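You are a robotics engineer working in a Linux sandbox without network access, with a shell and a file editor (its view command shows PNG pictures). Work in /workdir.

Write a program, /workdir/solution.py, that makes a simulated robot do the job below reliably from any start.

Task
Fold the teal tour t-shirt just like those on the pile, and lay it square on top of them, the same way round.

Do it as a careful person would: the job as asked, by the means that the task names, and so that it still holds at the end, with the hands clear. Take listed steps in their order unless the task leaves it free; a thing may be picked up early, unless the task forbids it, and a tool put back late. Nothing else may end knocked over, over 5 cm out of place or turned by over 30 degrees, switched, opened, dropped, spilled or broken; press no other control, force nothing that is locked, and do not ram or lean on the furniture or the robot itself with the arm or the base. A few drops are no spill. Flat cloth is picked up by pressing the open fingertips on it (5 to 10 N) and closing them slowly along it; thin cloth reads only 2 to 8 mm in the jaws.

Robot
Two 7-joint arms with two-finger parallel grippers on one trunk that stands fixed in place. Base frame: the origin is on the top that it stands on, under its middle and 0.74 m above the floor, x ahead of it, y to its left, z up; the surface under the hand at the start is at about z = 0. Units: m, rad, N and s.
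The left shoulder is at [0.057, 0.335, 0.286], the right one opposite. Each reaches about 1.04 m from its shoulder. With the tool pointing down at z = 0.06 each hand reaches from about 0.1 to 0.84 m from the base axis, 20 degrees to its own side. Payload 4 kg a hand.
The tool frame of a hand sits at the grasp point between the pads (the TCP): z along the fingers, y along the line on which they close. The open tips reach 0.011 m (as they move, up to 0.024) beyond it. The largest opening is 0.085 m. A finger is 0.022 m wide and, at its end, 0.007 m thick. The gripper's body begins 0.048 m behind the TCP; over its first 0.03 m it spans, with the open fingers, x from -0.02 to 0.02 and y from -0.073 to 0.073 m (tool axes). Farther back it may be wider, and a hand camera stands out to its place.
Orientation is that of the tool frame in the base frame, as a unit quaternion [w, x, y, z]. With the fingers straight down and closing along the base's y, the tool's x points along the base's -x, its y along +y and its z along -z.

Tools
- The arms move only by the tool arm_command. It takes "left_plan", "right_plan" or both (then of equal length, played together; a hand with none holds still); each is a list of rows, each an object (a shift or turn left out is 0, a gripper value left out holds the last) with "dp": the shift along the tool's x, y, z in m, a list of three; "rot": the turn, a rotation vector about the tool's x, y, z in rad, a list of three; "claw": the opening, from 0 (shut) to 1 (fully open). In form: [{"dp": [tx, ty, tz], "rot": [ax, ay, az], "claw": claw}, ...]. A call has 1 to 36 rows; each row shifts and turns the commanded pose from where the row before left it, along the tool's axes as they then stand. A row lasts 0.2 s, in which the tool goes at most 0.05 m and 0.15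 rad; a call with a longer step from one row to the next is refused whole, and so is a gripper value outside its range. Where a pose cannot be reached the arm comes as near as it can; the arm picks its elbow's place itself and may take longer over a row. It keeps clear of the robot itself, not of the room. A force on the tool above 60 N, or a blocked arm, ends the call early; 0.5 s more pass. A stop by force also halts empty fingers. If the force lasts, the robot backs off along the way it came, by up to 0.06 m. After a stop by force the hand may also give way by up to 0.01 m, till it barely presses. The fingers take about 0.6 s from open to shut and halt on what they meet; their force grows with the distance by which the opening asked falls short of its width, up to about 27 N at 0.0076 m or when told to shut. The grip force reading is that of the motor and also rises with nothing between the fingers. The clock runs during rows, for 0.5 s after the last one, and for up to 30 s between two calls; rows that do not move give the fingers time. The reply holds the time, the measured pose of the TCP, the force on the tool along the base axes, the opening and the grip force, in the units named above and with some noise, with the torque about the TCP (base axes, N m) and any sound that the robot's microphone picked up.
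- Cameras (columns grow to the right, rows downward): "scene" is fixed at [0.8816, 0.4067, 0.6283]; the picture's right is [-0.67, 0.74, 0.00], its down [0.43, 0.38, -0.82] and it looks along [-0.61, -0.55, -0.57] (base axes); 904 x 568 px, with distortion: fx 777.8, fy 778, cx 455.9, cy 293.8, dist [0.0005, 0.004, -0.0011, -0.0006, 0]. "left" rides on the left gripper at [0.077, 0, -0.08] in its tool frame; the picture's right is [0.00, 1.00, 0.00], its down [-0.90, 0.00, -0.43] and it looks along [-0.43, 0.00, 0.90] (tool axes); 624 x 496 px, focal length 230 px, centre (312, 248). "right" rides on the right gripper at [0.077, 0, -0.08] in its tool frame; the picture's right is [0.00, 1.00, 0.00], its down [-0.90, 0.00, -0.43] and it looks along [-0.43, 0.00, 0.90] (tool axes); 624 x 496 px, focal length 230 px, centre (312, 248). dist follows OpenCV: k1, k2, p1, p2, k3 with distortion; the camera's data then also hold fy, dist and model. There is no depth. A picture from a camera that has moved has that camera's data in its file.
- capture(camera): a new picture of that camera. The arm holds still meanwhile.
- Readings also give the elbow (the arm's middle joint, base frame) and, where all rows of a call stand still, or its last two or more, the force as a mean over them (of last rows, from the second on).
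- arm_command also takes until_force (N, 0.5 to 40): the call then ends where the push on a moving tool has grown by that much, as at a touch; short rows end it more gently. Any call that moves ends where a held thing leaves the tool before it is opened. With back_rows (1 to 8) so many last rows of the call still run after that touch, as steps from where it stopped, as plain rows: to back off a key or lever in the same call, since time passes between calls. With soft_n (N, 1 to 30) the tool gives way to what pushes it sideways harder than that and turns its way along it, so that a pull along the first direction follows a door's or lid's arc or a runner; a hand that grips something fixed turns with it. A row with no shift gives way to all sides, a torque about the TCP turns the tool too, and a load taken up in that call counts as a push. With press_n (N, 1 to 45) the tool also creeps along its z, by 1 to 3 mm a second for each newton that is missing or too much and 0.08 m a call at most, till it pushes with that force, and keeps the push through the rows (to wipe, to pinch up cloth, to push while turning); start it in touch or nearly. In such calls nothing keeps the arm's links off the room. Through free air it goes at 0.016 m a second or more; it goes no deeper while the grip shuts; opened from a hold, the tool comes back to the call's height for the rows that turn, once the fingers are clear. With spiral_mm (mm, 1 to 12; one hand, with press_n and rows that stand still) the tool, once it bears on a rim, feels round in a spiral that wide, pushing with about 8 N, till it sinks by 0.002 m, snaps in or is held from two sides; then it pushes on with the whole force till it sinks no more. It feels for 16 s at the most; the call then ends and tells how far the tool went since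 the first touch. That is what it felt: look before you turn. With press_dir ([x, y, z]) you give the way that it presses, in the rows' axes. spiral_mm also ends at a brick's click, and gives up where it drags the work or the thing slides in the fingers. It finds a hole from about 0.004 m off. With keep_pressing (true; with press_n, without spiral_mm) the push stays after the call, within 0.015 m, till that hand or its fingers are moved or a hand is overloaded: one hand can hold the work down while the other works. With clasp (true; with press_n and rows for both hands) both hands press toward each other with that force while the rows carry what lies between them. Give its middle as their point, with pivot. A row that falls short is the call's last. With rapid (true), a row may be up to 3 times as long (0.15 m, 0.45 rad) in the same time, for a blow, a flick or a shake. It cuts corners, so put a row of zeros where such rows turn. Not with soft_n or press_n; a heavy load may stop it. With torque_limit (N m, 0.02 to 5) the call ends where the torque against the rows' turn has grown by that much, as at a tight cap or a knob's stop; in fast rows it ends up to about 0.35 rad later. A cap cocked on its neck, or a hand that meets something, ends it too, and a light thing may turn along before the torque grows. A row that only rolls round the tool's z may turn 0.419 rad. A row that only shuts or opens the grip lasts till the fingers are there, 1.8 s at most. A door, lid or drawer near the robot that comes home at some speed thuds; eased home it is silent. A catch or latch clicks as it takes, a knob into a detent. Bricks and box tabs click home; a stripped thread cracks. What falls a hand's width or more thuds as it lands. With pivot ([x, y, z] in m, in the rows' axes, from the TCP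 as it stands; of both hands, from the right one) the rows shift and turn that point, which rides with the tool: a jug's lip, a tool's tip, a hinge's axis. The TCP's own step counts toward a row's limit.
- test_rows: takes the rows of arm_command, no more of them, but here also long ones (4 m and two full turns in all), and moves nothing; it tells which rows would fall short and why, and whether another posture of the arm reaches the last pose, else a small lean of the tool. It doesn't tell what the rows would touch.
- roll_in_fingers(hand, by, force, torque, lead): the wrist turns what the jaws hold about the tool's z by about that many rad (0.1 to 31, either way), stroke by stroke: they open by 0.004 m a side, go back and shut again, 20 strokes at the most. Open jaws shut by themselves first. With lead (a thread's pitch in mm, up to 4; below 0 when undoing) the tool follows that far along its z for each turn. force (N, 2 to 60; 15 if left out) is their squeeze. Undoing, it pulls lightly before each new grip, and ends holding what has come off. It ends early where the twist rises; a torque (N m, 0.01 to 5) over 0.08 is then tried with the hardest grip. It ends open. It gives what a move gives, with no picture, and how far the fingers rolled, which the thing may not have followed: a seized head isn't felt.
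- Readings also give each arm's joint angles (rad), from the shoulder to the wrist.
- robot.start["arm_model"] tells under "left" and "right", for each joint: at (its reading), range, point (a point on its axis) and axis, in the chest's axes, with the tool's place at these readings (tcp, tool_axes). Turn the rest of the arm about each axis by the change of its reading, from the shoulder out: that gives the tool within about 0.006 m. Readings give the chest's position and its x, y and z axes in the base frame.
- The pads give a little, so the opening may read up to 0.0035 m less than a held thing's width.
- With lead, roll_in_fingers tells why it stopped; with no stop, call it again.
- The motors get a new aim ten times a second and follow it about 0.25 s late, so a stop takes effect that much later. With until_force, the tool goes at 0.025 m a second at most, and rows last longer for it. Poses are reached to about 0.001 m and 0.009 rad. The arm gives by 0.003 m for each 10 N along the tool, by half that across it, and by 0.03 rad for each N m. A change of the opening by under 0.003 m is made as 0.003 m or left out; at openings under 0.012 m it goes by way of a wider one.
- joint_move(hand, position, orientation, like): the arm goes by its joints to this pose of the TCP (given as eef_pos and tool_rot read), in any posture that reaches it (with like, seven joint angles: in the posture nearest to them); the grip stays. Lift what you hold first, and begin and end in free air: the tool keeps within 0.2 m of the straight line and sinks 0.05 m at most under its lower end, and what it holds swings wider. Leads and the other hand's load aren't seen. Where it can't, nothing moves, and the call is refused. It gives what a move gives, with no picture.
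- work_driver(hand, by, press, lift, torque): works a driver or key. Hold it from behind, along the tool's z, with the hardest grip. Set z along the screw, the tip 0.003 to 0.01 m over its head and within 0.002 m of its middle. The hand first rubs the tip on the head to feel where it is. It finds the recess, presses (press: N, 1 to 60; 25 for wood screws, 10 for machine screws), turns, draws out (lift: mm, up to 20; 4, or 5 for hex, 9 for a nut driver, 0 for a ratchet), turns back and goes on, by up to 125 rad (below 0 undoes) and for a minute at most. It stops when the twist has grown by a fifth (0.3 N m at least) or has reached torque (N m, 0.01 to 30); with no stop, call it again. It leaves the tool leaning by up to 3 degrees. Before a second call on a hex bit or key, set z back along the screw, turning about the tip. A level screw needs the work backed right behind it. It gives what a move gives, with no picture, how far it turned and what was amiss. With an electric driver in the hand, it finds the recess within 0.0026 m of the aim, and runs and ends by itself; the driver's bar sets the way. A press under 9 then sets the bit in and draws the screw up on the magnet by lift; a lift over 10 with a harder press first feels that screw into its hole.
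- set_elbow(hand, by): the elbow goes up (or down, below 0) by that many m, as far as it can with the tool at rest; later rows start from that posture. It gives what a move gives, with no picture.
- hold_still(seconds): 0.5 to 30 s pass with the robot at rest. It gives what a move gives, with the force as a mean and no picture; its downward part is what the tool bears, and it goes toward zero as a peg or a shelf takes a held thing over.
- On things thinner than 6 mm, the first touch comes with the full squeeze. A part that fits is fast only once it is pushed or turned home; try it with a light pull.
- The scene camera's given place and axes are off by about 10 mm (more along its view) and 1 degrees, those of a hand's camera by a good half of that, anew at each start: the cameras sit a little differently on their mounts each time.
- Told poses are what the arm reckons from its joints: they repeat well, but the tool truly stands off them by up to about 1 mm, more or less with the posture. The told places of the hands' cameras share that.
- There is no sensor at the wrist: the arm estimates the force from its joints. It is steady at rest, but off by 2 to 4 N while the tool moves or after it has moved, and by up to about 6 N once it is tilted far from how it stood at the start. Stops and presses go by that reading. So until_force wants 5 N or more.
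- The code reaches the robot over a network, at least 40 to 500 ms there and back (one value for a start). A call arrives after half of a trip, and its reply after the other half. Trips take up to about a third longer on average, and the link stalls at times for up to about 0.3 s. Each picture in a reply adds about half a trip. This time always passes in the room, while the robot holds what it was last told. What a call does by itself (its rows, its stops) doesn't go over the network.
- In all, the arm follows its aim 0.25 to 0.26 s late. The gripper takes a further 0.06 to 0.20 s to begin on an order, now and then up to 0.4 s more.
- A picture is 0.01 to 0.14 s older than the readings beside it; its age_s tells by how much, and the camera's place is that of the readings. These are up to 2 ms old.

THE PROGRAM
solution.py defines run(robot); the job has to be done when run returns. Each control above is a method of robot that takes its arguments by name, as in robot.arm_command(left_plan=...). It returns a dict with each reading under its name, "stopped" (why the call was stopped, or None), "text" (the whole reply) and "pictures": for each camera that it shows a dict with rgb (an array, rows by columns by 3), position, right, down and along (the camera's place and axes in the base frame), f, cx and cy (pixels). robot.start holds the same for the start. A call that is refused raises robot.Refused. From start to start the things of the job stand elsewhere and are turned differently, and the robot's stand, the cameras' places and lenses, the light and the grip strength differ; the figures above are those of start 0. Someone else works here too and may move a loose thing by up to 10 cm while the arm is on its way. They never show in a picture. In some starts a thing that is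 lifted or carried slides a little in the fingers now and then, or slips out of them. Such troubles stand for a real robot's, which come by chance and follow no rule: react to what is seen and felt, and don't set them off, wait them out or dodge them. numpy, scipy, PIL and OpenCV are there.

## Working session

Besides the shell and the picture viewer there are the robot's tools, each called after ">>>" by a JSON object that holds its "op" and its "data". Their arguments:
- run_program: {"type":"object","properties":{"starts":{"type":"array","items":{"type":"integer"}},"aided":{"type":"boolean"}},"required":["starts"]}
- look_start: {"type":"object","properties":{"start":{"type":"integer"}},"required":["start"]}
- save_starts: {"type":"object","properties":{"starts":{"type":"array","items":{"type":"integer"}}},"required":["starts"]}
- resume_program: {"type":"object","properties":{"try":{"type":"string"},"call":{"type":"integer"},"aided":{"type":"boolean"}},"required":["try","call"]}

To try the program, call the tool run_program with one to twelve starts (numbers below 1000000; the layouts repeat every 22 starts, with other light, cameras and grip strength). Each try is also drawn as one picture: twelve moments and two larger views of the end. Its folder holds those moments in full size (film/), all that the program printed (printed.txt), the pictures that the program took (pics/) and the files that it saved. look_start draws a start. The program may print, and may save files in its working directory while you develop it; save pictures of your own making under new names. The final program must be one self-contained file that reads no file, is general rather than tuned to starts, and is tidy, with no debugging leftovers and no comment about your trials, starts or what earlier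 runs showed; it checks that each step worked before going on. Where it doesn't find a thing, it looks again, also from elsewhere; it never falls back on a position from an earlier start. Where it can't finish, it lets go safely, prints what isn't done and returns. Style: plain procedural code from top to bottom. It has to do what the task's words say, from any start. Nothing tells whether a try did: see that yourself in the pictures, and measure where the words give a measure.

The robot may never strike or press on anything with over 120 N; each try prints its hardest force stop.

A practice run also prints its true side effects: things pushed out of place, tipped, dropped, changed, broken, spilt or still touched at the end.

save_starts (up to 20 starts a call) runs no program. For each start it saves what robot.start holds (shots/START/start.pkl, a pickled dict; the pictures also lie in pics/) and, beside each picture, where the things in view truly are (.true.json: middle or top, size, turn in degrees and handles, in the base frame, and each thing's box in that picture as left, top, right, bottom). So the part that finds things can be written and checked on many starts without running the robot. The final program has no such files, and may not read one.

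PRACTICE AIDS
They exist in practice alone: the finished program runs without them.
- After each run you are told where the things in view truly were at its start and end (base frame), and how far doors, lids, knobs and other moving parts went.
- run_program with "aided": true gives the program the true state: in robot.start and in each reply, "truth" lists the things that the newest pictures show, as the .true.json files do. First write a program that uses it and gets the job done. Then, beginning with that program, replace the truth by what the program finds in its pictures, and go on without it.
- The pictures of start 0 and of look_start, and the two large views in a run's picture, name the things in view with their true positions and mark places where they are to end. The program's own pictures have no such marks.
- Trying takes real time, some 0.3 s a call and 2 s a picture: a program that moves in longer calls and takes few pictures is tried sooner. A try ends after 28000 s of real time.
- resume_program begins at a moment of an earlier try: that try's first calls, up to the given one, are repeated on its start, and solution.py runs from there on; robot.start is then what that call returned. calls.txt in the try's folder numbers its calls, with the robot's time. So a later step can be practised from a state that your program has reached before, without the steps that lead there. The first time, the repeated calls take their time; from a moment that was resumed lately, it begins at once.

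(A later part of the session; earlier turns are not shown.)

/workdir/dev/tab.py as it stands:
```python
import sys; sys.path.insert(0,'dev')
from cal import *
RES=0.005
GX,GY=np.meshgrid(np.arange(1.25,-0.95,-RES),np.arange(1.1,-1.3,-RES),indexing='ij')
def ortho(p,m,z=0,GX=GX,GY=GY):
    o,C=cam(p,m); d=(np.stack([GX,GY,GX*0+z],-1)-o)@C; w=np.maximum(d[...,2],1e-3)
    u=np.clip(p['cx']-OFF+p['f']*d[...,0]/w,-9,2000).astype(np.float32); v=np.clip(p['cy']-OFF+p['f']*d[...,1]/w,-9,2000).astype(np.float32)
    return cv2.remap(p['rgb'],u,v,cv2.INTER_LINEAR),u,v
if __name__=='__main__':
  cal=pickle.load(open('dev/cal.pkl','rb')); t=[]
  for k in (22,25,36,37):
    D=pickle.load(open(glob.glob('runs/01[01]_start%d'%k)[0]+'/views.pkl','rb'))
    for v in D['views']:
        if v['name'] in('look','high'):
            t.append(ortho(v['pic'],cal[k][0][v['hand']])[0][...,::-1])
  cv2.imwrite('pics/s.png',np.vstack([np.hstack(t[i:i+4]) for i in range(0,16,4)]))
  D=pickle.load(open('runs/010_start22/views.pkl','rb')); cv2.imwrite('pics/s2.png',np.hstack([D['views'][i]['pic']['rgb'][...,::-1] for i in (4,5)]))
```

```bash
cd /workdir; cat dev/e7.py; cat dev/tab2.py
```

```text
KEYS=[0.6924,0.0092,0.9463,0.9639,1.2625,0.9462,1.1002,0.9063,1.0212,1.2683,1.1127,0.8299]
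MID=np.array([0.46,0.0])
def corner(i): return np.array((S['T']['own_corners']+[S['T']['neck']])[i][:2])
def tip_spot(t,inset=0.02):
    pts=S['pts']; d=unit(pts[np.linalg.norm(pts-t,axis=1)<0.06].mean(0)-t); return t+inset*d,perp(d)
def far_end(h,anchor):
    look('end',[h],{h:[anchor[0]-0.1,anchor[1]+SIDE[h]*0.06,0.36]}); pts=S['pts']; o=tip(OTHER[h])[:2]
    pts=pts[(pts-o)@unit(anchor-o)>0]; s=tip_spot(pts[np.linalg.norm(pts-o,axis=1).argmax()]); draw(S['im'],'end',[s[0]]); return s
def at(F,u,v): return F[0]+u*perp(F[1])+v*F[1]
def frame(name):
    look(name); e,x=find_collar(S['mask'],corner(4)); P=find_print(S['im'],S['mask']); C=(x[:2],vec(x[2])); S['collar']=(e,x)
    F=P if P is not None and (e>0.003 or name!='diag') else C
    if P is not None and e<0.003 and np.linalg.norm(P[0]-C[0])<0.02: F=((P[0]+C[0])/2,unit(P[1]+C[1]))
    U,V=(S['pts']-F[0])@perp(F[1]),(S['pts']-F[0])@F[1]; S['UV']=U,V; S['face']=P is not None
    log('  FRAME',name,'rms %.4f'%e,np.round(x,3).tolist(),'print',P and (np.round(P[0],3).tolist(),round(ang(P[1]),3)),'u %.3f %.3f v %.3f %.3f'%(U.min(),U.max(),V.min(),V.max()),'truth',[np.round([(corner(i)-F[0])@perp(F[1]),(corner(i)-F[0])@F[1]],3).tolist() for i in range(5)],S['T']['top_z'])
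    draw(S['im'],name,[at(F,u,v) for u,v in((0.077,0),(-0.077,0),(0.14,0.034),(-0.14,0.034),(0.14,0.36),(-0.14,0.36))]); return F
def grab(a,b,opts,n,turn=None,**kw):
    """returns target hand-line angle and body direction"""
    cost=lambda p,q:np.linalg.norm(p-SH['left'])+np.linalg.norm(q-SH['right'])
    if cost(a[0],b[0])>cost(b[0],a[0]): a,b=b,a
    a0=ang(a[0]-b[0]); a1=min(np.radians(opts),key=lambda t:abs(wrap(t-a0))); da=wrap(a1-a0)
    tw={h:turn*np.sign(perp(SIDE[h]*vec(a0))@-n) for h in HANDS} if turn else {h:0 for h in HANDS}; S['twist']=tw
    if not pinch({'left':a,'right':b},turn={h:da+tw[h] for h in HANDS},**kw): log('  PINCH FAILED')
    if time.time()-S['t0']>3400: raise TimeoutError
    return a1,perp(vec(a1))*np.sign(perp(vec(a0))@n)
def shoulder(s,u,inset=0.02):
    x=S['collar'][1]; d=vec(x[2]); a=x[3 if s>0 else 4]; run=(u-0.077)/np.cos(0.47); t=s*perp(d)*np.cos(a)+d*np.sin(a); i=d*np.cos(a)-s*perp(d)*np.sin(a)
    return x[:2]+s*0.077*x[5]*perp(d)+run*t+inset*i,i
def diag_lay():
    path({h:(np.r_[tip(h)[:2],0.2],) for h in HANDS}|{'v':0.07},tag='level')
    w=hands()[2]; hoist(np.zeros(2),0.5,0,max(w,0.62)); w=stretch(0.2)
    T=S['T']['own_corners']; D={h:[np.linalg.norm(np.array(q)-tip(h)) for q in T] for h in HANDS}; k=min(((0,2),(1,3),(2,0),(3,1)),key=lambda k:D['left'][k[0]]+D['right'][k[1]]); S['held']=k
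    n=np.array([-1.0,0]) if k[0] in(1,2) else np.array([1.0,0]); log('  HELD',k,round(D['left'][k[0]],3),round(D['right'][k[1]],3))
    lay(np.array([0.66 if n[0]<0 else 0.27,-0.06]),np.pi/2,n,0.43,w1=w)
def hang(h,L,drag=False):
    o=OTHER[h]; y=0.18 if h=='right' else -0.3
    if tip(o)[2]<0.4 or SIDE[o]*tip(o)[1]<0.45: path({o:(tip(o)+[0,0,0.005],None,0.06)},{o:(tip(o)+[0,0,0.01],),'n':2},{o:([0.3,SIDE[o]*0.6,0.45],0)},tag='park')
    dip(h,[0.45,y-SIDE[h]*0.1*drag],[0,SIDE[h]],L,drag=drag)
    if not pinch({o:far_end(o,np.array([0.45,y]))},0.045): raise Dropped('no pinch')
def one(spot):
    h='left' if spot[0][1]>0.05 else 'right'
    if not pinch({h:spot},0.045): raise Dropped('no pinch')
    return h
def unfold(first,drag):
    look('heap'); N=corner(4); d=unit(np.array(S['T']['centre'][:2])-N); pts=S['pts']
    h=one((N+0.015*d,perp(d)) if first else tip_spot(pts[np.linalg.norm(pts-pts.mean(0),axis=1).argmax()]))
    hang(h,0.64 if first else 0.72); hang(OTHER[h],0.74,drag); diag_lay()
    for _ in range(3):
        F=frame('diag')
        if S['collar'][0]<0.004 and np.linalg.norm(S['collar'][1][:2]-corner(4))<0.04 and min(S['collar'][1][3:5])>0.2: return F
        pts=S['pts']; u=corner(5-max(S['held'])); hang(one(tip_spot(pts[np.linalg.norm(pts-u,axis=1).argmin()])),0.76,True); diag_lay()
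    raise Dropped('no collar')
def length(u):
    U,V=S['UV']; return np.percentile(V[abs(U-u)<0.012],99.5)
def half(F,u=0.19,twist=None,L=0.36):
    p,q=shoulder(1,u,0.016),shoulder(-1,u,0.016); w=np.linalg.norm(p[0]-q[0]); v=0.066+(u-0.206)*0.55+0.014
    a,n=grab(p,q,[55,125],F[1],turn=twist); hoist(F[1],0.68,0.2,w-0.02); w=stretch(0.08,5)
    lay(MID-0.1*n,a,n,0.65-v,L-v-0.012,w1=w,twist=S['twist'],shots=True); return frame('half')
def full(F):
    a,n=grab(shoulder(1,0.19),shoulder(-1,0.19),[25,155],F[1]); hoist(F[1],0.68,0.2,0.35); w=stretch(0.06,5)
    lay(MID-0.24*n,a,n,0.57,w1=w); return frame('full')
def side(F,W=None):
    U,V=S['UV']; k=(V+0.5*abs(U)).argmax(); s=np.sign(U[k]); p=shoulder(s,0.195)[0],perp(F[1]); q=tip_spot(S['pts'][k])[0],perp(F[1])
    n0=perp(unit(q[0]-p[0])); n0*=np.sign(n0@(S['pts'].mean(0)-p[0]))
    a,n=grab(p,q,[90],n0); hoist(n0,0.6,0.15,0.54); w=stretch(0.1)
    if W: lay(MID-0.17*n,a,n,0.42,W,lead=0.13,w1=w)
    else: lay(MID-(0.25 if n[0]>0 else 0.29)*n,a,n,0.5,w1=w)
    return frame('side')
def jap(F,v0,v1=None,s=None,z0=0.0,lead=0.13):
    U,V=S['UV']; l=perp(F[1])
    if s is None:
        s=-np.sign(l[0]); room={k:np.percentile(k*U[(V>0.3)],99) for k in(1,-1)}
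        if room[s]<0.19 and room[-s]>0.2: s=-s
    S['s']=s; u1=s*0.14
    if v1 is None and length(u1)>0.5: u1=s*(np.percentile(s*U[V>length(u1)-0.06],99.5)-0.093)
    if v1 is None: v1=length(u1)-0.015
    p,q=at(F,s*0.14,v0),at(F,u1,v1); n0=-s*l
    a,n=grab((p,l),(q,l),[72,108] if v1>0.45 else [55,125],n0,z0=z0); hoist(n0,0.53,0.25)
    lay(MID-0.125*n,a,n,0.353,0.265,lead=lead,z1=0.014+z0,shots=True); return frame('jap')
def tuck_v(): return max(0.05,2*length(0)-0.653+0.028)
def across(F,v,u,name,z0=0.004,least=0.004):
    a,n=grab((at(F,u,v),F[1]),(at(F,-u,v),F[1]),[70,110],-F[1],z0=z0,least=least); hoist(-F[1],v+0.06,0.2)
    lay(MID-0.17*n,a,n,v-0.015,z1=0.02,shots=True); return frame(name)
def by_fold(F): return across(F,length(0)-0.018,0.11,'byfold',0.006)
def by_collar(F):
    v=tuck_v(); a,n=grab((at(F,0.11,v),F[1]),(at(F,-0.11,v),F[1]),[70,110],F[1],z0=0.005,least=0.004); hoist(F[1],0.36,0.18)
    lay(MID-0.11*n,a,n,0.345-v,z1=0.02,shots=True); return frame('bycollar')
def e1(F,u=0.105,v=0.062,twist=None):
    c=perp(F[1]) if twist else F[1]
    a,n=grab((at(F,u,v),c),(at(F,-u,v),c),[70,110],F[1],turn=twist,z0=0 if twist else 0.002); hoist(F[1],0.68,0.25)
    lay(MID-0.11*n,a,n,0.645-v,0.345-v,twist=S['twist'],z1=0.018,shots=True); return frame('e1')
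def run(robot):
    begin(robot); v=int(np.argmin(abs(np.array(KEYS)-robot.start['pictures']['scene']['position'][0]))); v=robot.start.get('variant',v); log('variant',v)
    S['free']=(GY>-0.545)&(GX<0.79)&(GY<0.4)&(GX>0.08); survey()
    for attempt in range(3):
        try:
            F=unfold(attempt==0,v%3>0)
            if v in(3,7,11): F=side(F)
            if v in(3,7):
                F=jap(F,0.048); F=across(F,0.365,0.115,'mid',0.002) if v==3 else e1(F); F=by_collar(F) if v==3 else by_fold(F)
            else:
                u,tw,L={0:(0.19,None,0.36),1:(0.19,0.6,0.35),2:(0.15,0.8,0.36),4:(0.19,None,0.35),5:(0.25,None,0.36),6:(0.19,0.6,0.36),8:(0.15,None,0.35),9:(0.25,0.5,0.36),10:(0.205,None,0.36),11:(0.19,None,0.36)}[v]
                F=half(F,u,tw,L)
                if v in(4,10): F=half(F,u,tw,L)
                F=jap(F,tuck_v(),z0=0.002,lead=0.13 if v%2 else 0.05)
                F=by_collar(F) if v%4<2 else by_fold(F)
                if v in(0,6): F=by_fold(F) if v==0 else by_collar(F)
            break
        except Dropped as e:
            log('DROPPED',e)
            if time.time()-S['t0']>2000: break
            for h in HANDS:
                if gap(h)<0.02 and gap(h)>0.001 and tip(h)[2]>0.1: path({h:([0.45,-0.05,max(0.3,tip(h)[2])],),OTHER[h]:([0.35,-SIDE[h]*0.5,0.4],0,0.06),'v':0.06},{h:([0.45,SIDE[h]*0.12,0.08],),'v':0.07},tag='down')
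            path({h:(None,None,0.06) for h in HANDS},{'n':2},tag='free')
        except Exception as e:
            import traceback; log(traceback.format_exc()); print(repr(e)); break
    print('variant',v)
import sys; sys.path.insert(0,'dev')
from tab import *
def teal(im):
    f=cv2.GaussianBlur(im,(0,0),0.8).astype(float); return (f[...,1]+f[...,2])/2>f[...,0]*1.15+4
def find_table(ims):
    near=(abs(GX-0.22)<0.1)&(abs(GY+0.1)<0.3); W=0
    for im in ims:
        f=cv2.GaussianBlur(im,(0,0),0.8).astype(float)+1; l=np.log(f); c=np.stack([l[...,0]-l[...,1],l[...,1]-l[...,2],l[...,1]],-1)
        ref=np.median(c[near&(f[...,0]>1.2*f[...,2])&(f[...,0]>70)],0); d=c-ref
        W=W+((abs(d[...,0])<0.12)&(abs(d[...,1])<0.2)&(d[...,2]>-0.45)|teal(im))
    W=cv2.GaussianBlur(W.astype(np.float32),(0,0),1); gx,gy=np.gradient(W); k=np.hypot(gx,gy)>0.05
    P=np.c_[GX[k],GY[k]]; G=np.c_[gx[k],gy[k]]; best=(0,)
    for a in np.radians(np.arange(0,90,0.5)):
        N=np.array([[np.cos(a+i*np.pi/2),np.sin(a+i*np.pi/2)] for i in range(4)])
        v=[np.histogram(P@n,260,(0.1,1.4),weights=G@n)[0] for n in N]; s=sum(q.max() for q in v)
        if s>best[0]: best=(s,N,np.array([0.1025+0.005*q.argmax() for q in v]))
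    return best[1:],W
OUT=np.array([[-0.186,0.078],[-0.152,0.143],[0.186,0.143],[0.186,-0.143],[-0.152,-0.143],[-0.186,-0.078],[-0.166,0]])
def find_pile(ims):
    m=sum(teal(im).astype(np.float32) for im in ims)/len(ims)
    y=sum(((im[...,0]>1.9*im[...,2].astype(float))&(im[...,0]>110)).astype(np.float32) for im in ims)
    return m
if __name__=='__main__':
  cal=pickle.load(open('dev/cal.pkl','rb')); t=[]; W={}
  for k in range(22,44):
    D=pickle.load(open(glob.glob('runs/01[01]_start%d'%k)[0]+'/views.pkl','rb'))
    ims=[ortho(v['pic'],cal[k][1][v['hand']])[0] for v in D['views'] if v['name'] in('look','high')]
    (N,d),w=find_table(ims); p=[x for x in D['truth'] if 'folded' in x['name'] and x['centre'][2]>0.04][0]
    print(k-22,np.degrees(np.arctan2(N[0,1],N[0,0])).round(1),d.round(3),(d[:2]+d[2:]).round(3)); W[k-22]=dict(N=N,d=d,pile=p,heap=[x for x in D['truth'] if 'teal' in x['name']][0])
  print(p)
  pickle.dump(W,open('dev/world.pkl','wb'))
```

```bash
cd /workdir; cat dev/kin.py; cat dev/mock5.py; cat dev/plan_t.py; cat dev/tops.py
```

```text
import numpy as np, pickle
from scipy.spatial.transform import Rotation as Rot
def skew(a): return np.array([[0,-a[2],a[1]],[a[2],0,-a[0]],[-a[1],a[0],0]])
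class Arm:
    def __init__(s,m,chest):
        s.q0=np.array(m['at']); s.lim=np.array(m['range']); s.P=np.array(m['point'])+chest
        s.A=np.array(m['axis'],float); s.A/=np.linalg.norm(s.A,axis=1)[:,None]
        s.K=[skew(a) for a in s.A]; s.K2=[k@k for k in s.K]
        s.tcp=np.array(m['tcp'])+chest; s.R0=Rot.from_matrix(np.array(m['tool_axes']).T).as_matrix(); s.q=s.q0.copy()
    def fk(s,q):
        R=np.eye(3); t=np.zeros(3); P=np.zeros((7,3)); A=np.zeros((7,3))
        for i in range(7):
            P[i]=R@s.P[i]+t; A[i]=R@s.A[i]; d=q[i]-s.q0[i]
            R=R@(np.eye(3)+np.sin(d)*s.K[i]+(1-np.cos(d))*s.K2[i]); t=P[i]-R@s.P[i]
        return R@s.tcp+t,R@s.R0,P,A
    def ik(s,p,R,q,it=12):
        q=q.copy()
        for k in range(it):
            t,Q,P,A=s.fk(q); E=R@Q.T
            w=Rot.from_matrix(E).as_rotvec(); e=np.r_[p-t,0.3*w]
            if np.abs(e).max()<2e-4 and k>0: break
            J=np.vstack([np.cross(A,t-P).T,0.3*A.T])
            m=np.minimum(q-s.lim[:,0],s.lim[:,1]-q); mid=s.lim.mean(1)
            Ji=J.T@np.linalg.inv(J@J.T+1e-4*np.eye(6)); dq=Ji@e
            W=np.where((dq*(q-mid)>0),np.clip(m/0.15,0.001,1),1); Jw=J*W
            Ji=W[:,None]*(Jw.T@np.linalg.inv(Jw@Jw.T+1e-4*np.eye(6))); dq=Ji@e
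            if k==0:
                g=-0.05*np.sign(q-mid)*np.clip(0.5-m,0,1); g[2]+=-0.02*np.sin(q[2]); dq+=g-Ji@(J@g)
            q=np.clip(q+dq*min(1,0.25/(np.abs(dq).max()+1e-9)),s.lim[:,0],s.lim[:,1])
        t,Q,P,A=s.fk(q)
        return q,np.linalg.norm(p-t),Rot.from_matrix(R@Q.T).magnitude()
def segd(a,b,c,d):
    t=np.linspace(0,1,9)[:,None]; return np.linalg.norm((a+(b-a)*t)[:,None]-(c+(d-c)*t)[None],axis=2).min()
class Mock:
    class Refused(Exception): pass
    def __init__(s,i):
        import json
        s.start=pickle.load(open(f'/workdir/shots/{i}/start.pkl','rb')); s.t=0
        s.arm={h:Arm(s.start['arm_model'][h],np.array(s.start['chest position'])) for h in ('left','right')}
        s.truth=[t for c in ('right','left','scene') for t in json.load(open(f'/workdir/shots/{i}/pics/000_{c}.true.json'))['things']]
        s.start['truth']=s.truth; s.gap={'left':.085,'right':.085}
    def reply(s):
        r={'time':round(s.t,1),'stopped':None,'text':'','pictures':{},'truth':s.truth}
        for h,a in s.arm.items():
            p,R,P,A=a.fk(a.q); q=Rot.from_matrix(R).as_quat()
            r.update({h+'_eef_pos':[round(float(v),4) for v in p],h+'_tool_rot':[q[3],q[0],q[1],q[2]],h+'_finger_gap':s.gap[h],h+'_contact_force':[0,0,0],h+'_joint angles':[round(float(v),2) for v in a.q],h+'_elbow':list(P[3])})
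        return r
    def arm_command(s,left_plan=None,right_plan=None,rapid=False,**kw):
        plans={h:p for h,p in (('left',left_plan),('right',right_plan)) if p}; n=len(list(plans.values())[0]); assert n<=36
        cur={h:s.arm[h].fk(s.arm[h].q)[:2] for h in plans}; worst={h:(0,0) for h in plans}; gap=9; low=9; post=9
        for i in range(n):
            for h in plans:
                row=plans[h][i]; dp=np.array(row.get('dp',[0,0,0])); w=np.array(row.get('rot',[0,0,0])); k=3 if rapid else 1
                assert np.linalg.norm(dp)<=0.05*k and np.linalg.norm(w)<=0.15*k,(dp,w)
                p,R=cur[h]; cur[h]=(p+R@dp,R@Rot.from_rotvec(w).as_matrix())
                a=s.arm[h]; a.q,e,f=a.ik(*cur[h],a.q); worst[h]=(max(worst[h][0],e),max(worst[h][1],f))
                if 'claw' in row: s.gap[h]=max(0.004,0.085*row['claw'])
            L=[]
            for h,a in s.arm.items():
                p,R,P,A=a.fk(a.q); L.append([P[1],P[3],P[5],p-0.08*R[:,2]]); low=min(low,P[3][2],P[5][2])
                post=min(post,*[segd(L[-1][j],L[-1][j+1],np.zeros(3),np.array([0,0,1.2])) for j in range(3)])
            gap=min(gap,*[segd(L[0][j],L[0][j+1],L[1][k],L[1][k+1]) for j in range(3) for k in range(3)])
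        s.t+=0.2*n+0.8
        if max(w[0] for w in worst.values())>0.003 or max(w[1] for w in worst.values())>0.03 or gap<0.13 or low<0.07 or post<0.1: s.flag=True; print('   !!!! ',{h:np.round(w,3) for h,w in worst.items()},'gap %.2f low %.2f post %.2f'%(gap,low,post))
        return s.reply()
    def capture(s,camera):
        s.t+=0.3; return {'pictures':{camera:s.start['pictures'][camera]},'truth':s.truth}
    def hold_still(s,seconds): s.t+=seconds+0.3; return s.reply()
    def joint_move(s,hand,position,orientation,like=None):
        a=s.arm[hand]; o=orientation; R=Rot.from_quat([o[1],o[2],o[3],o[0]]).as_matrix()
        q,e,f=a.ik(np.array(position),R,np.clip(np.array(like),a.lim[:,0],a.lim[:,1]),40)
        if e>0.003 or f>0.03: print('   !!!! refused',hand,np.round(position,2),e,f); raise s.Refused('no')
        s.t+=2+np.abs(q-a.q).max()/0.4; a.q=q; return s.reply()
import sys,os; sys.path[:0]=['/workdir','/workdir/dev']
os.makedirs('/tmp/m',exist_ok=True); os.chdir('/tmp/m')
import kin, solution as s, numpy as np, cv2
S=s.S; st={}
HALF=[(0,0.021),(0.04,0.017),(0.062,0.009),(0.077,0),(0.206,0.066),(0.361,0.189),(0.268,0.305),(0.23,0.286),(0.233,0.665)]
def setmask(P):
    m=np.zeros(s.GX.shape,np.uint8); cv2.fillPoly(m,[np.int32(((np.array(P)-s.G0)/s.RES)[:,::-1].round())],1); return m>0
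ol=s.look
def look(name,hs=s.HANDS,at=None):
    s.cloth=lambda ims:(mask(name,at),None); ol(name,hs,at); print('  look',name,'t=%.0f'%m.t)
def mask(name,at):
    if name=='heap': return setmask([(0.5,-0.5),(0.7,-0.5),(0.7,-0.3),(0.5,-0.3)])
    if name=='end':
        a=np.array(list(at.values())[0][:2])+[0.1,0]; a[1]*=0.85; return setmask([a+[0.06,0],a+[-0.06,0],(0.45,0)])
    F=st['F']; P=HALF+[(-u,v) for u,v in HALF[::-1]]; k=setmask([s.at(F,*p) for p in P]); U,V=(s.G-F[0])@s.perp(F[1]),(s.G-F[0])@F[1]
    if name=='diag': k&=(s.G-st['end'])@st['n']>-0.02
    if name in('half','e1','mid','byfold','bycollar'): st['short']=True
    if name in('full','side'): st['short']=False; st['narrow']=False
    if name=='jap': st['narrow']=True
    if st.get('short'): k&=V<0.36
    if st.get('narrow'): k&=abs(U)<0.14
    S['T']['neck']=list(s.at(F,0,0.02))+[0]; return k
s.look=look; s.find_print=lambda im,m:st['F']; s.calibrate=lambda v:S['cal']
op=s.pinch
def pinch(spots,*a,**k):
    r=op(spots,*a,**k); st['a']=s.hands(); return True
s.pinch=pinch; olay=s.lay
def lay(end,a1,n,*a,**k):
    olay(end,a1,n,*a,**k); st['end'],st['n']=end,n
    if 'F' not in st:
        sg=st['hand']; A,B=end+sg*0.37*s.vec(a1),end-sg*0.37*s.vec(a1); e=s.unit(A-B); d=0.62*e-0.785*n; l=0.785*e+0.62*n
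        st['F']=(A-0.22*l-0.65*d,s.unit(d)); return
    c,a0=st['a'][:2]; R=s.rv([0,0,a1-a0])[:2,:2]; st['F']=(end+R@(st['F'][0]-c),R@st['F'][1])
s.lay=lay; on=s.note
def note(r,tag=''):
    if m.flag: print('     in',tag,[r[h+'_joint angles'] for h in s.HANDS],[np.round(r[h+'_eef_pos'],2) for h in s.HANDS]); m.flag=False
    return on(r,tag)
s.note=note; ost=s.stretch
def stretch(most,force=6):
    return 0.74 if most>0.15 else 0.6 if most>0.08 else 0.37
s.stretch=stretch; od=s.diag_lay
def diag_lay():
    S['T']['own_corners']=[[0.4,0,0]]*4; S['T']['own_corners'][st['h']]=list(s.tip('left')); S['T']['own_corners'][st['h']+2]=list(s.tip('right')); od()
s.diag_lay=diag_lay
for v in map(int,sys.argv[2:]):
    m=kin.Mock(21); m.flag=False; m.start['variant']=v; m.truth=[m.truth[0]]; m.start['truth']=m.truth; st.clear(); st['hand']=1; st['h']=int(sys.argv[1]); print('=====',v); s.run(m)
import pickle,time,sys
exec(open('src/a_base.py').read()+open('src/d_plan.py').read())
W=pickle.load(open('dev/world.pkl','rb')); r=0.005
px=lambda P:np.int32(np.stack([(0.72-np.array(P)[...,1])/r,(1.0-np.array(P)[...,0])/r],-1))
def world(w):
    a=np.radians(w['pile']['yaw']-90); d=heading(a); S.update(table=(w['N'],w['d']),pile=(np.array(w['pile']['centre'][:2])-0.175*d,d),width=0.274,length=0.351)
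def base(i):
    gx,gy=np.meshgrid(1.0-np.arange(240)*r,0.72-np.arange(310)*r,indexing='ij'); P=np.stack([gx,gy],-1); im=np.zeros((240,310,3),np.uint8); im[on_table(P)>0]=(90,150,190); im[off_pile(P)<0]=(90,80,30); im[off_robot(P)<0]=255
    cv2.putText(im,'%d'%i,(3,16),0,0.6,(0,255,255),1); return im
if __name__=='__main__':
  T=[];T2=[]
  for i,w in W.items():
    world(w); t=time.time(); im=base(i); im2=base(i); out=[]
    for h,col in(('left',(0,0,255)),('right',(255,0,0))):
        f,m=hang_site(h); cv2.arrowedLine(im,tuple(map(int,px(f[0]))),tuple(map(int,px(place(f,0,0.44)))),col,1,tipLength=0.05); out.append('hang %s %.3f'%(h[0],m))
        f,m,side=spread_site(h); Q=[place(f,side*SIDE[h]*(0.365-x),y) for x,y in((0,0),(0.03,0.2),(0.08,0.33),(0.14,0.36),(0.2,0.42),(0.35,0.44),(0.54,0.44),(0.54,0.3),(0.48,0.27),(0.73,0))]; cv2.polylines(im2,[px(Q)],True,col,1); out.append('spread %s %.3f'%(h[0],m))
    for s,col in((1,(0,160,0)),(-1,(255,0,255))):
        f,m=halve_site(s); cv2.polylines(im,[px([place(f,u,v) for u,v in((0,0.02),(0.077,0),(0.23,0.08),(0.23,0.35),(-0.23,0.35),(-0.23,0.08),(-0.077,0))])],True,col,1); out.append('half %+d %.3f %d'%(s,m,np.degrees(angle(f[1]))))
    print(i,*out,'t %.1f'%(time.time()-t),sep=' | '); T.append(im); T2.append(im2)
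  for t,n in((T,'s'),(T2,'s2')):
    t+=[im*0]*3; cv2.imwrite('pics/%s.png'%n,np.vstack([np.hstack(t[i:i+5]) for i in range(0,25,5)]))
import sys,glob,cv2,numpy as np,os,re
# usage: tops.py 'runs/014_*' regex scale cols rows [crop y0,y1,x0,x1]
ds=sorted(glob.glob(sys.argv[1]),key=lambda d:int(d.split('start')[-1])); rx=sys.argv[2]; k=float(sys.argv[3]); cols=int(sys.argv[4]); rows=int(sys.argv[5]); c=list(map(int,sys.argv[6].split(','))) if len(sys.argv)>6 else [0,9999,0,9999]
t=[]
for d in ds:
    for f in sorted(glob.glob(d+'/top*.png')):
        if not re.search(rx,os.path.basename(f)): continue
        im=cv2.resize(cv2.imread(f)[c[0]:c[1],c[2]:c[3]],None,fx=k,fy=k,interpolation=cv2.INTER_AREA if k<1 else cv2.INTER_CUBIC); cv2.putText(im,d.split('start')[-1]+' '+os.path.basename(f)[3:-4],(3,14),0,0.5,(0,255,255),1); t.append(im)
for g in range(0,len(t),cols*rows):
    q=t[g:g+cols*rows]; q+=[q[0]*0]*(-len(q)%cols)
    cv2.imwrite('pics/t%d.png'%(g//(cols*rows)),np.vstack([np.hstack(q[i:i+cols]) for i in range(0,len(q),cols)]))
print(len(t))
```

```bash
cd /workdir; python3 dev/tops.py 'runs/014_*' 'diag' 0.9 5 4; cp pics/t0.png pics/diag.png; python3 dev/tops.py 'runs/014_*' 'half|jap' 0.9 5 4; python3 dev/plan_t.py
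```

```text
18
20
0 | hang l 0.075 | spread l 0.057 | hang r 0.080 | spread r 0.020 | half +1 0.047 59 | half -1 0.041 133 | t 1.3
1 | hang l 0.077 | spread l 0.056 | hang r 0.080 | spread r 0.020 | half +1 0.050 59 | half -1 0.044 132 | t 1.3
2 | hang l 0.015 | spread l -0.006 | hang r 0.065 | spread r -0.022 | half +1 0.001 34 | half -1 -0.031 127 | t 1.1
3 | hang l 0.059 | spread l 0.010 | hang r 0.078 | spread r 0.037 | half +1 0.030 77 | half -1 0.021 170 | t 1.2
4 | hang l 0.080 | spread l 0.081 | hang r 0.080 | spread r 0.032 | half +1 0.059 67 | half -1 0.051 130 | t 1.3
5 | hang l 0.048 | spread l 0.006 | hang r 0.040 | spread r -0.017 | half +1 0.005 44 | half -1 0.003 132 | t 1.0
6 | hang l 0.078 | spread l 0.046 | hang r 0.080 | spread r 0.069 | half +1 0.049 70 | half -1 0.029 160 | t 1.3
7 | hang l 0.075 | spread l 0.057 | hang r 0.079 | spread r 0.005 | half +1 0.051 56 | half -1 0.044 115 | t 1.2
8 | hang l 0.034 | spread l -0.004 | hang r 0.069 | spread r -0.025 | half +1 0.002 34 | half -1 -0.011 156 | t 1.1
9 | hang l 0.065 | spread l 0.015 | hang r 0.078 | spread r 0.037 | half +1 0.032 70 | half -1 0.021 170 | t 1.2
10 | hang l 0.068 | spread l 0.045 | hang r 0.079 | spread r 0.020 | half +1 0.037 57 | half -1 0.023 134 | t 1.3
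11 | hang l 0.059 | spread l 0.023 | hang r 0.062 | spread r 0.032 | half +1 0.003 15 | half -1 0.000 180 | t 1.2
12 | hang l 0.074 | spread l 0.045 | hang r 0.080 | spread r 0.064 | half +1 0.048 72 | half -1 0.029 160 | t 1.3
13 | hang l 0.059 | spread l 0.020 | hang r 0.076 | spread r -0.008 | half +1 0.025 45 | half -1 0.005 154 | t 1.2
14 | hang l -0.001 | spread l -0.031 | hang r 0.048 | spread r -0.033 | half +1 -0.020 25 | half -1 -0.038 70 | t 1.0
15 | hang l 0.064 | spread l 0.022 | hang r 0.040 | spread r -0.012 | half +1 0.028 15 | half -1 0.009 112 | t 1.0
16 | hang l 0.068 | spread l 0.031 | hang r 0.079 | spread r 0.005 | half +1 0.036 50 | half -1 0.021 130 | t 1.3
17 | hang l 0.070 | spread l 0.035 | hang r 0.070 | spread r -0.011 | half +1 0.042 43 | half -1 0.028 127 | t 1.2
18 | hang l 0.078 | spread l 0.057 | hang r 0.080 | spread r 0.020 | half +1 0.052 62 | half -1 0.043 134 | t 1.3
19 | hang l 0.073 | spread l 0.046 | hang r 0.080 | spread r 0.067 | half +1 0.047 72 | half -1 0.029 160 | t 1.3
20 | hang l 0.075 | spread l 0.064 | hang r 0.070 | spread r -0.008 | half +1 0.051 43 | half -1 0.040 114 | t 1.1
21 | hang l 0.080 | spread l 0.112 | hang r 0.080 | spread r 0.066 | half +1 0.060 67 | half -1 0.059 112 | t 1.3
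```

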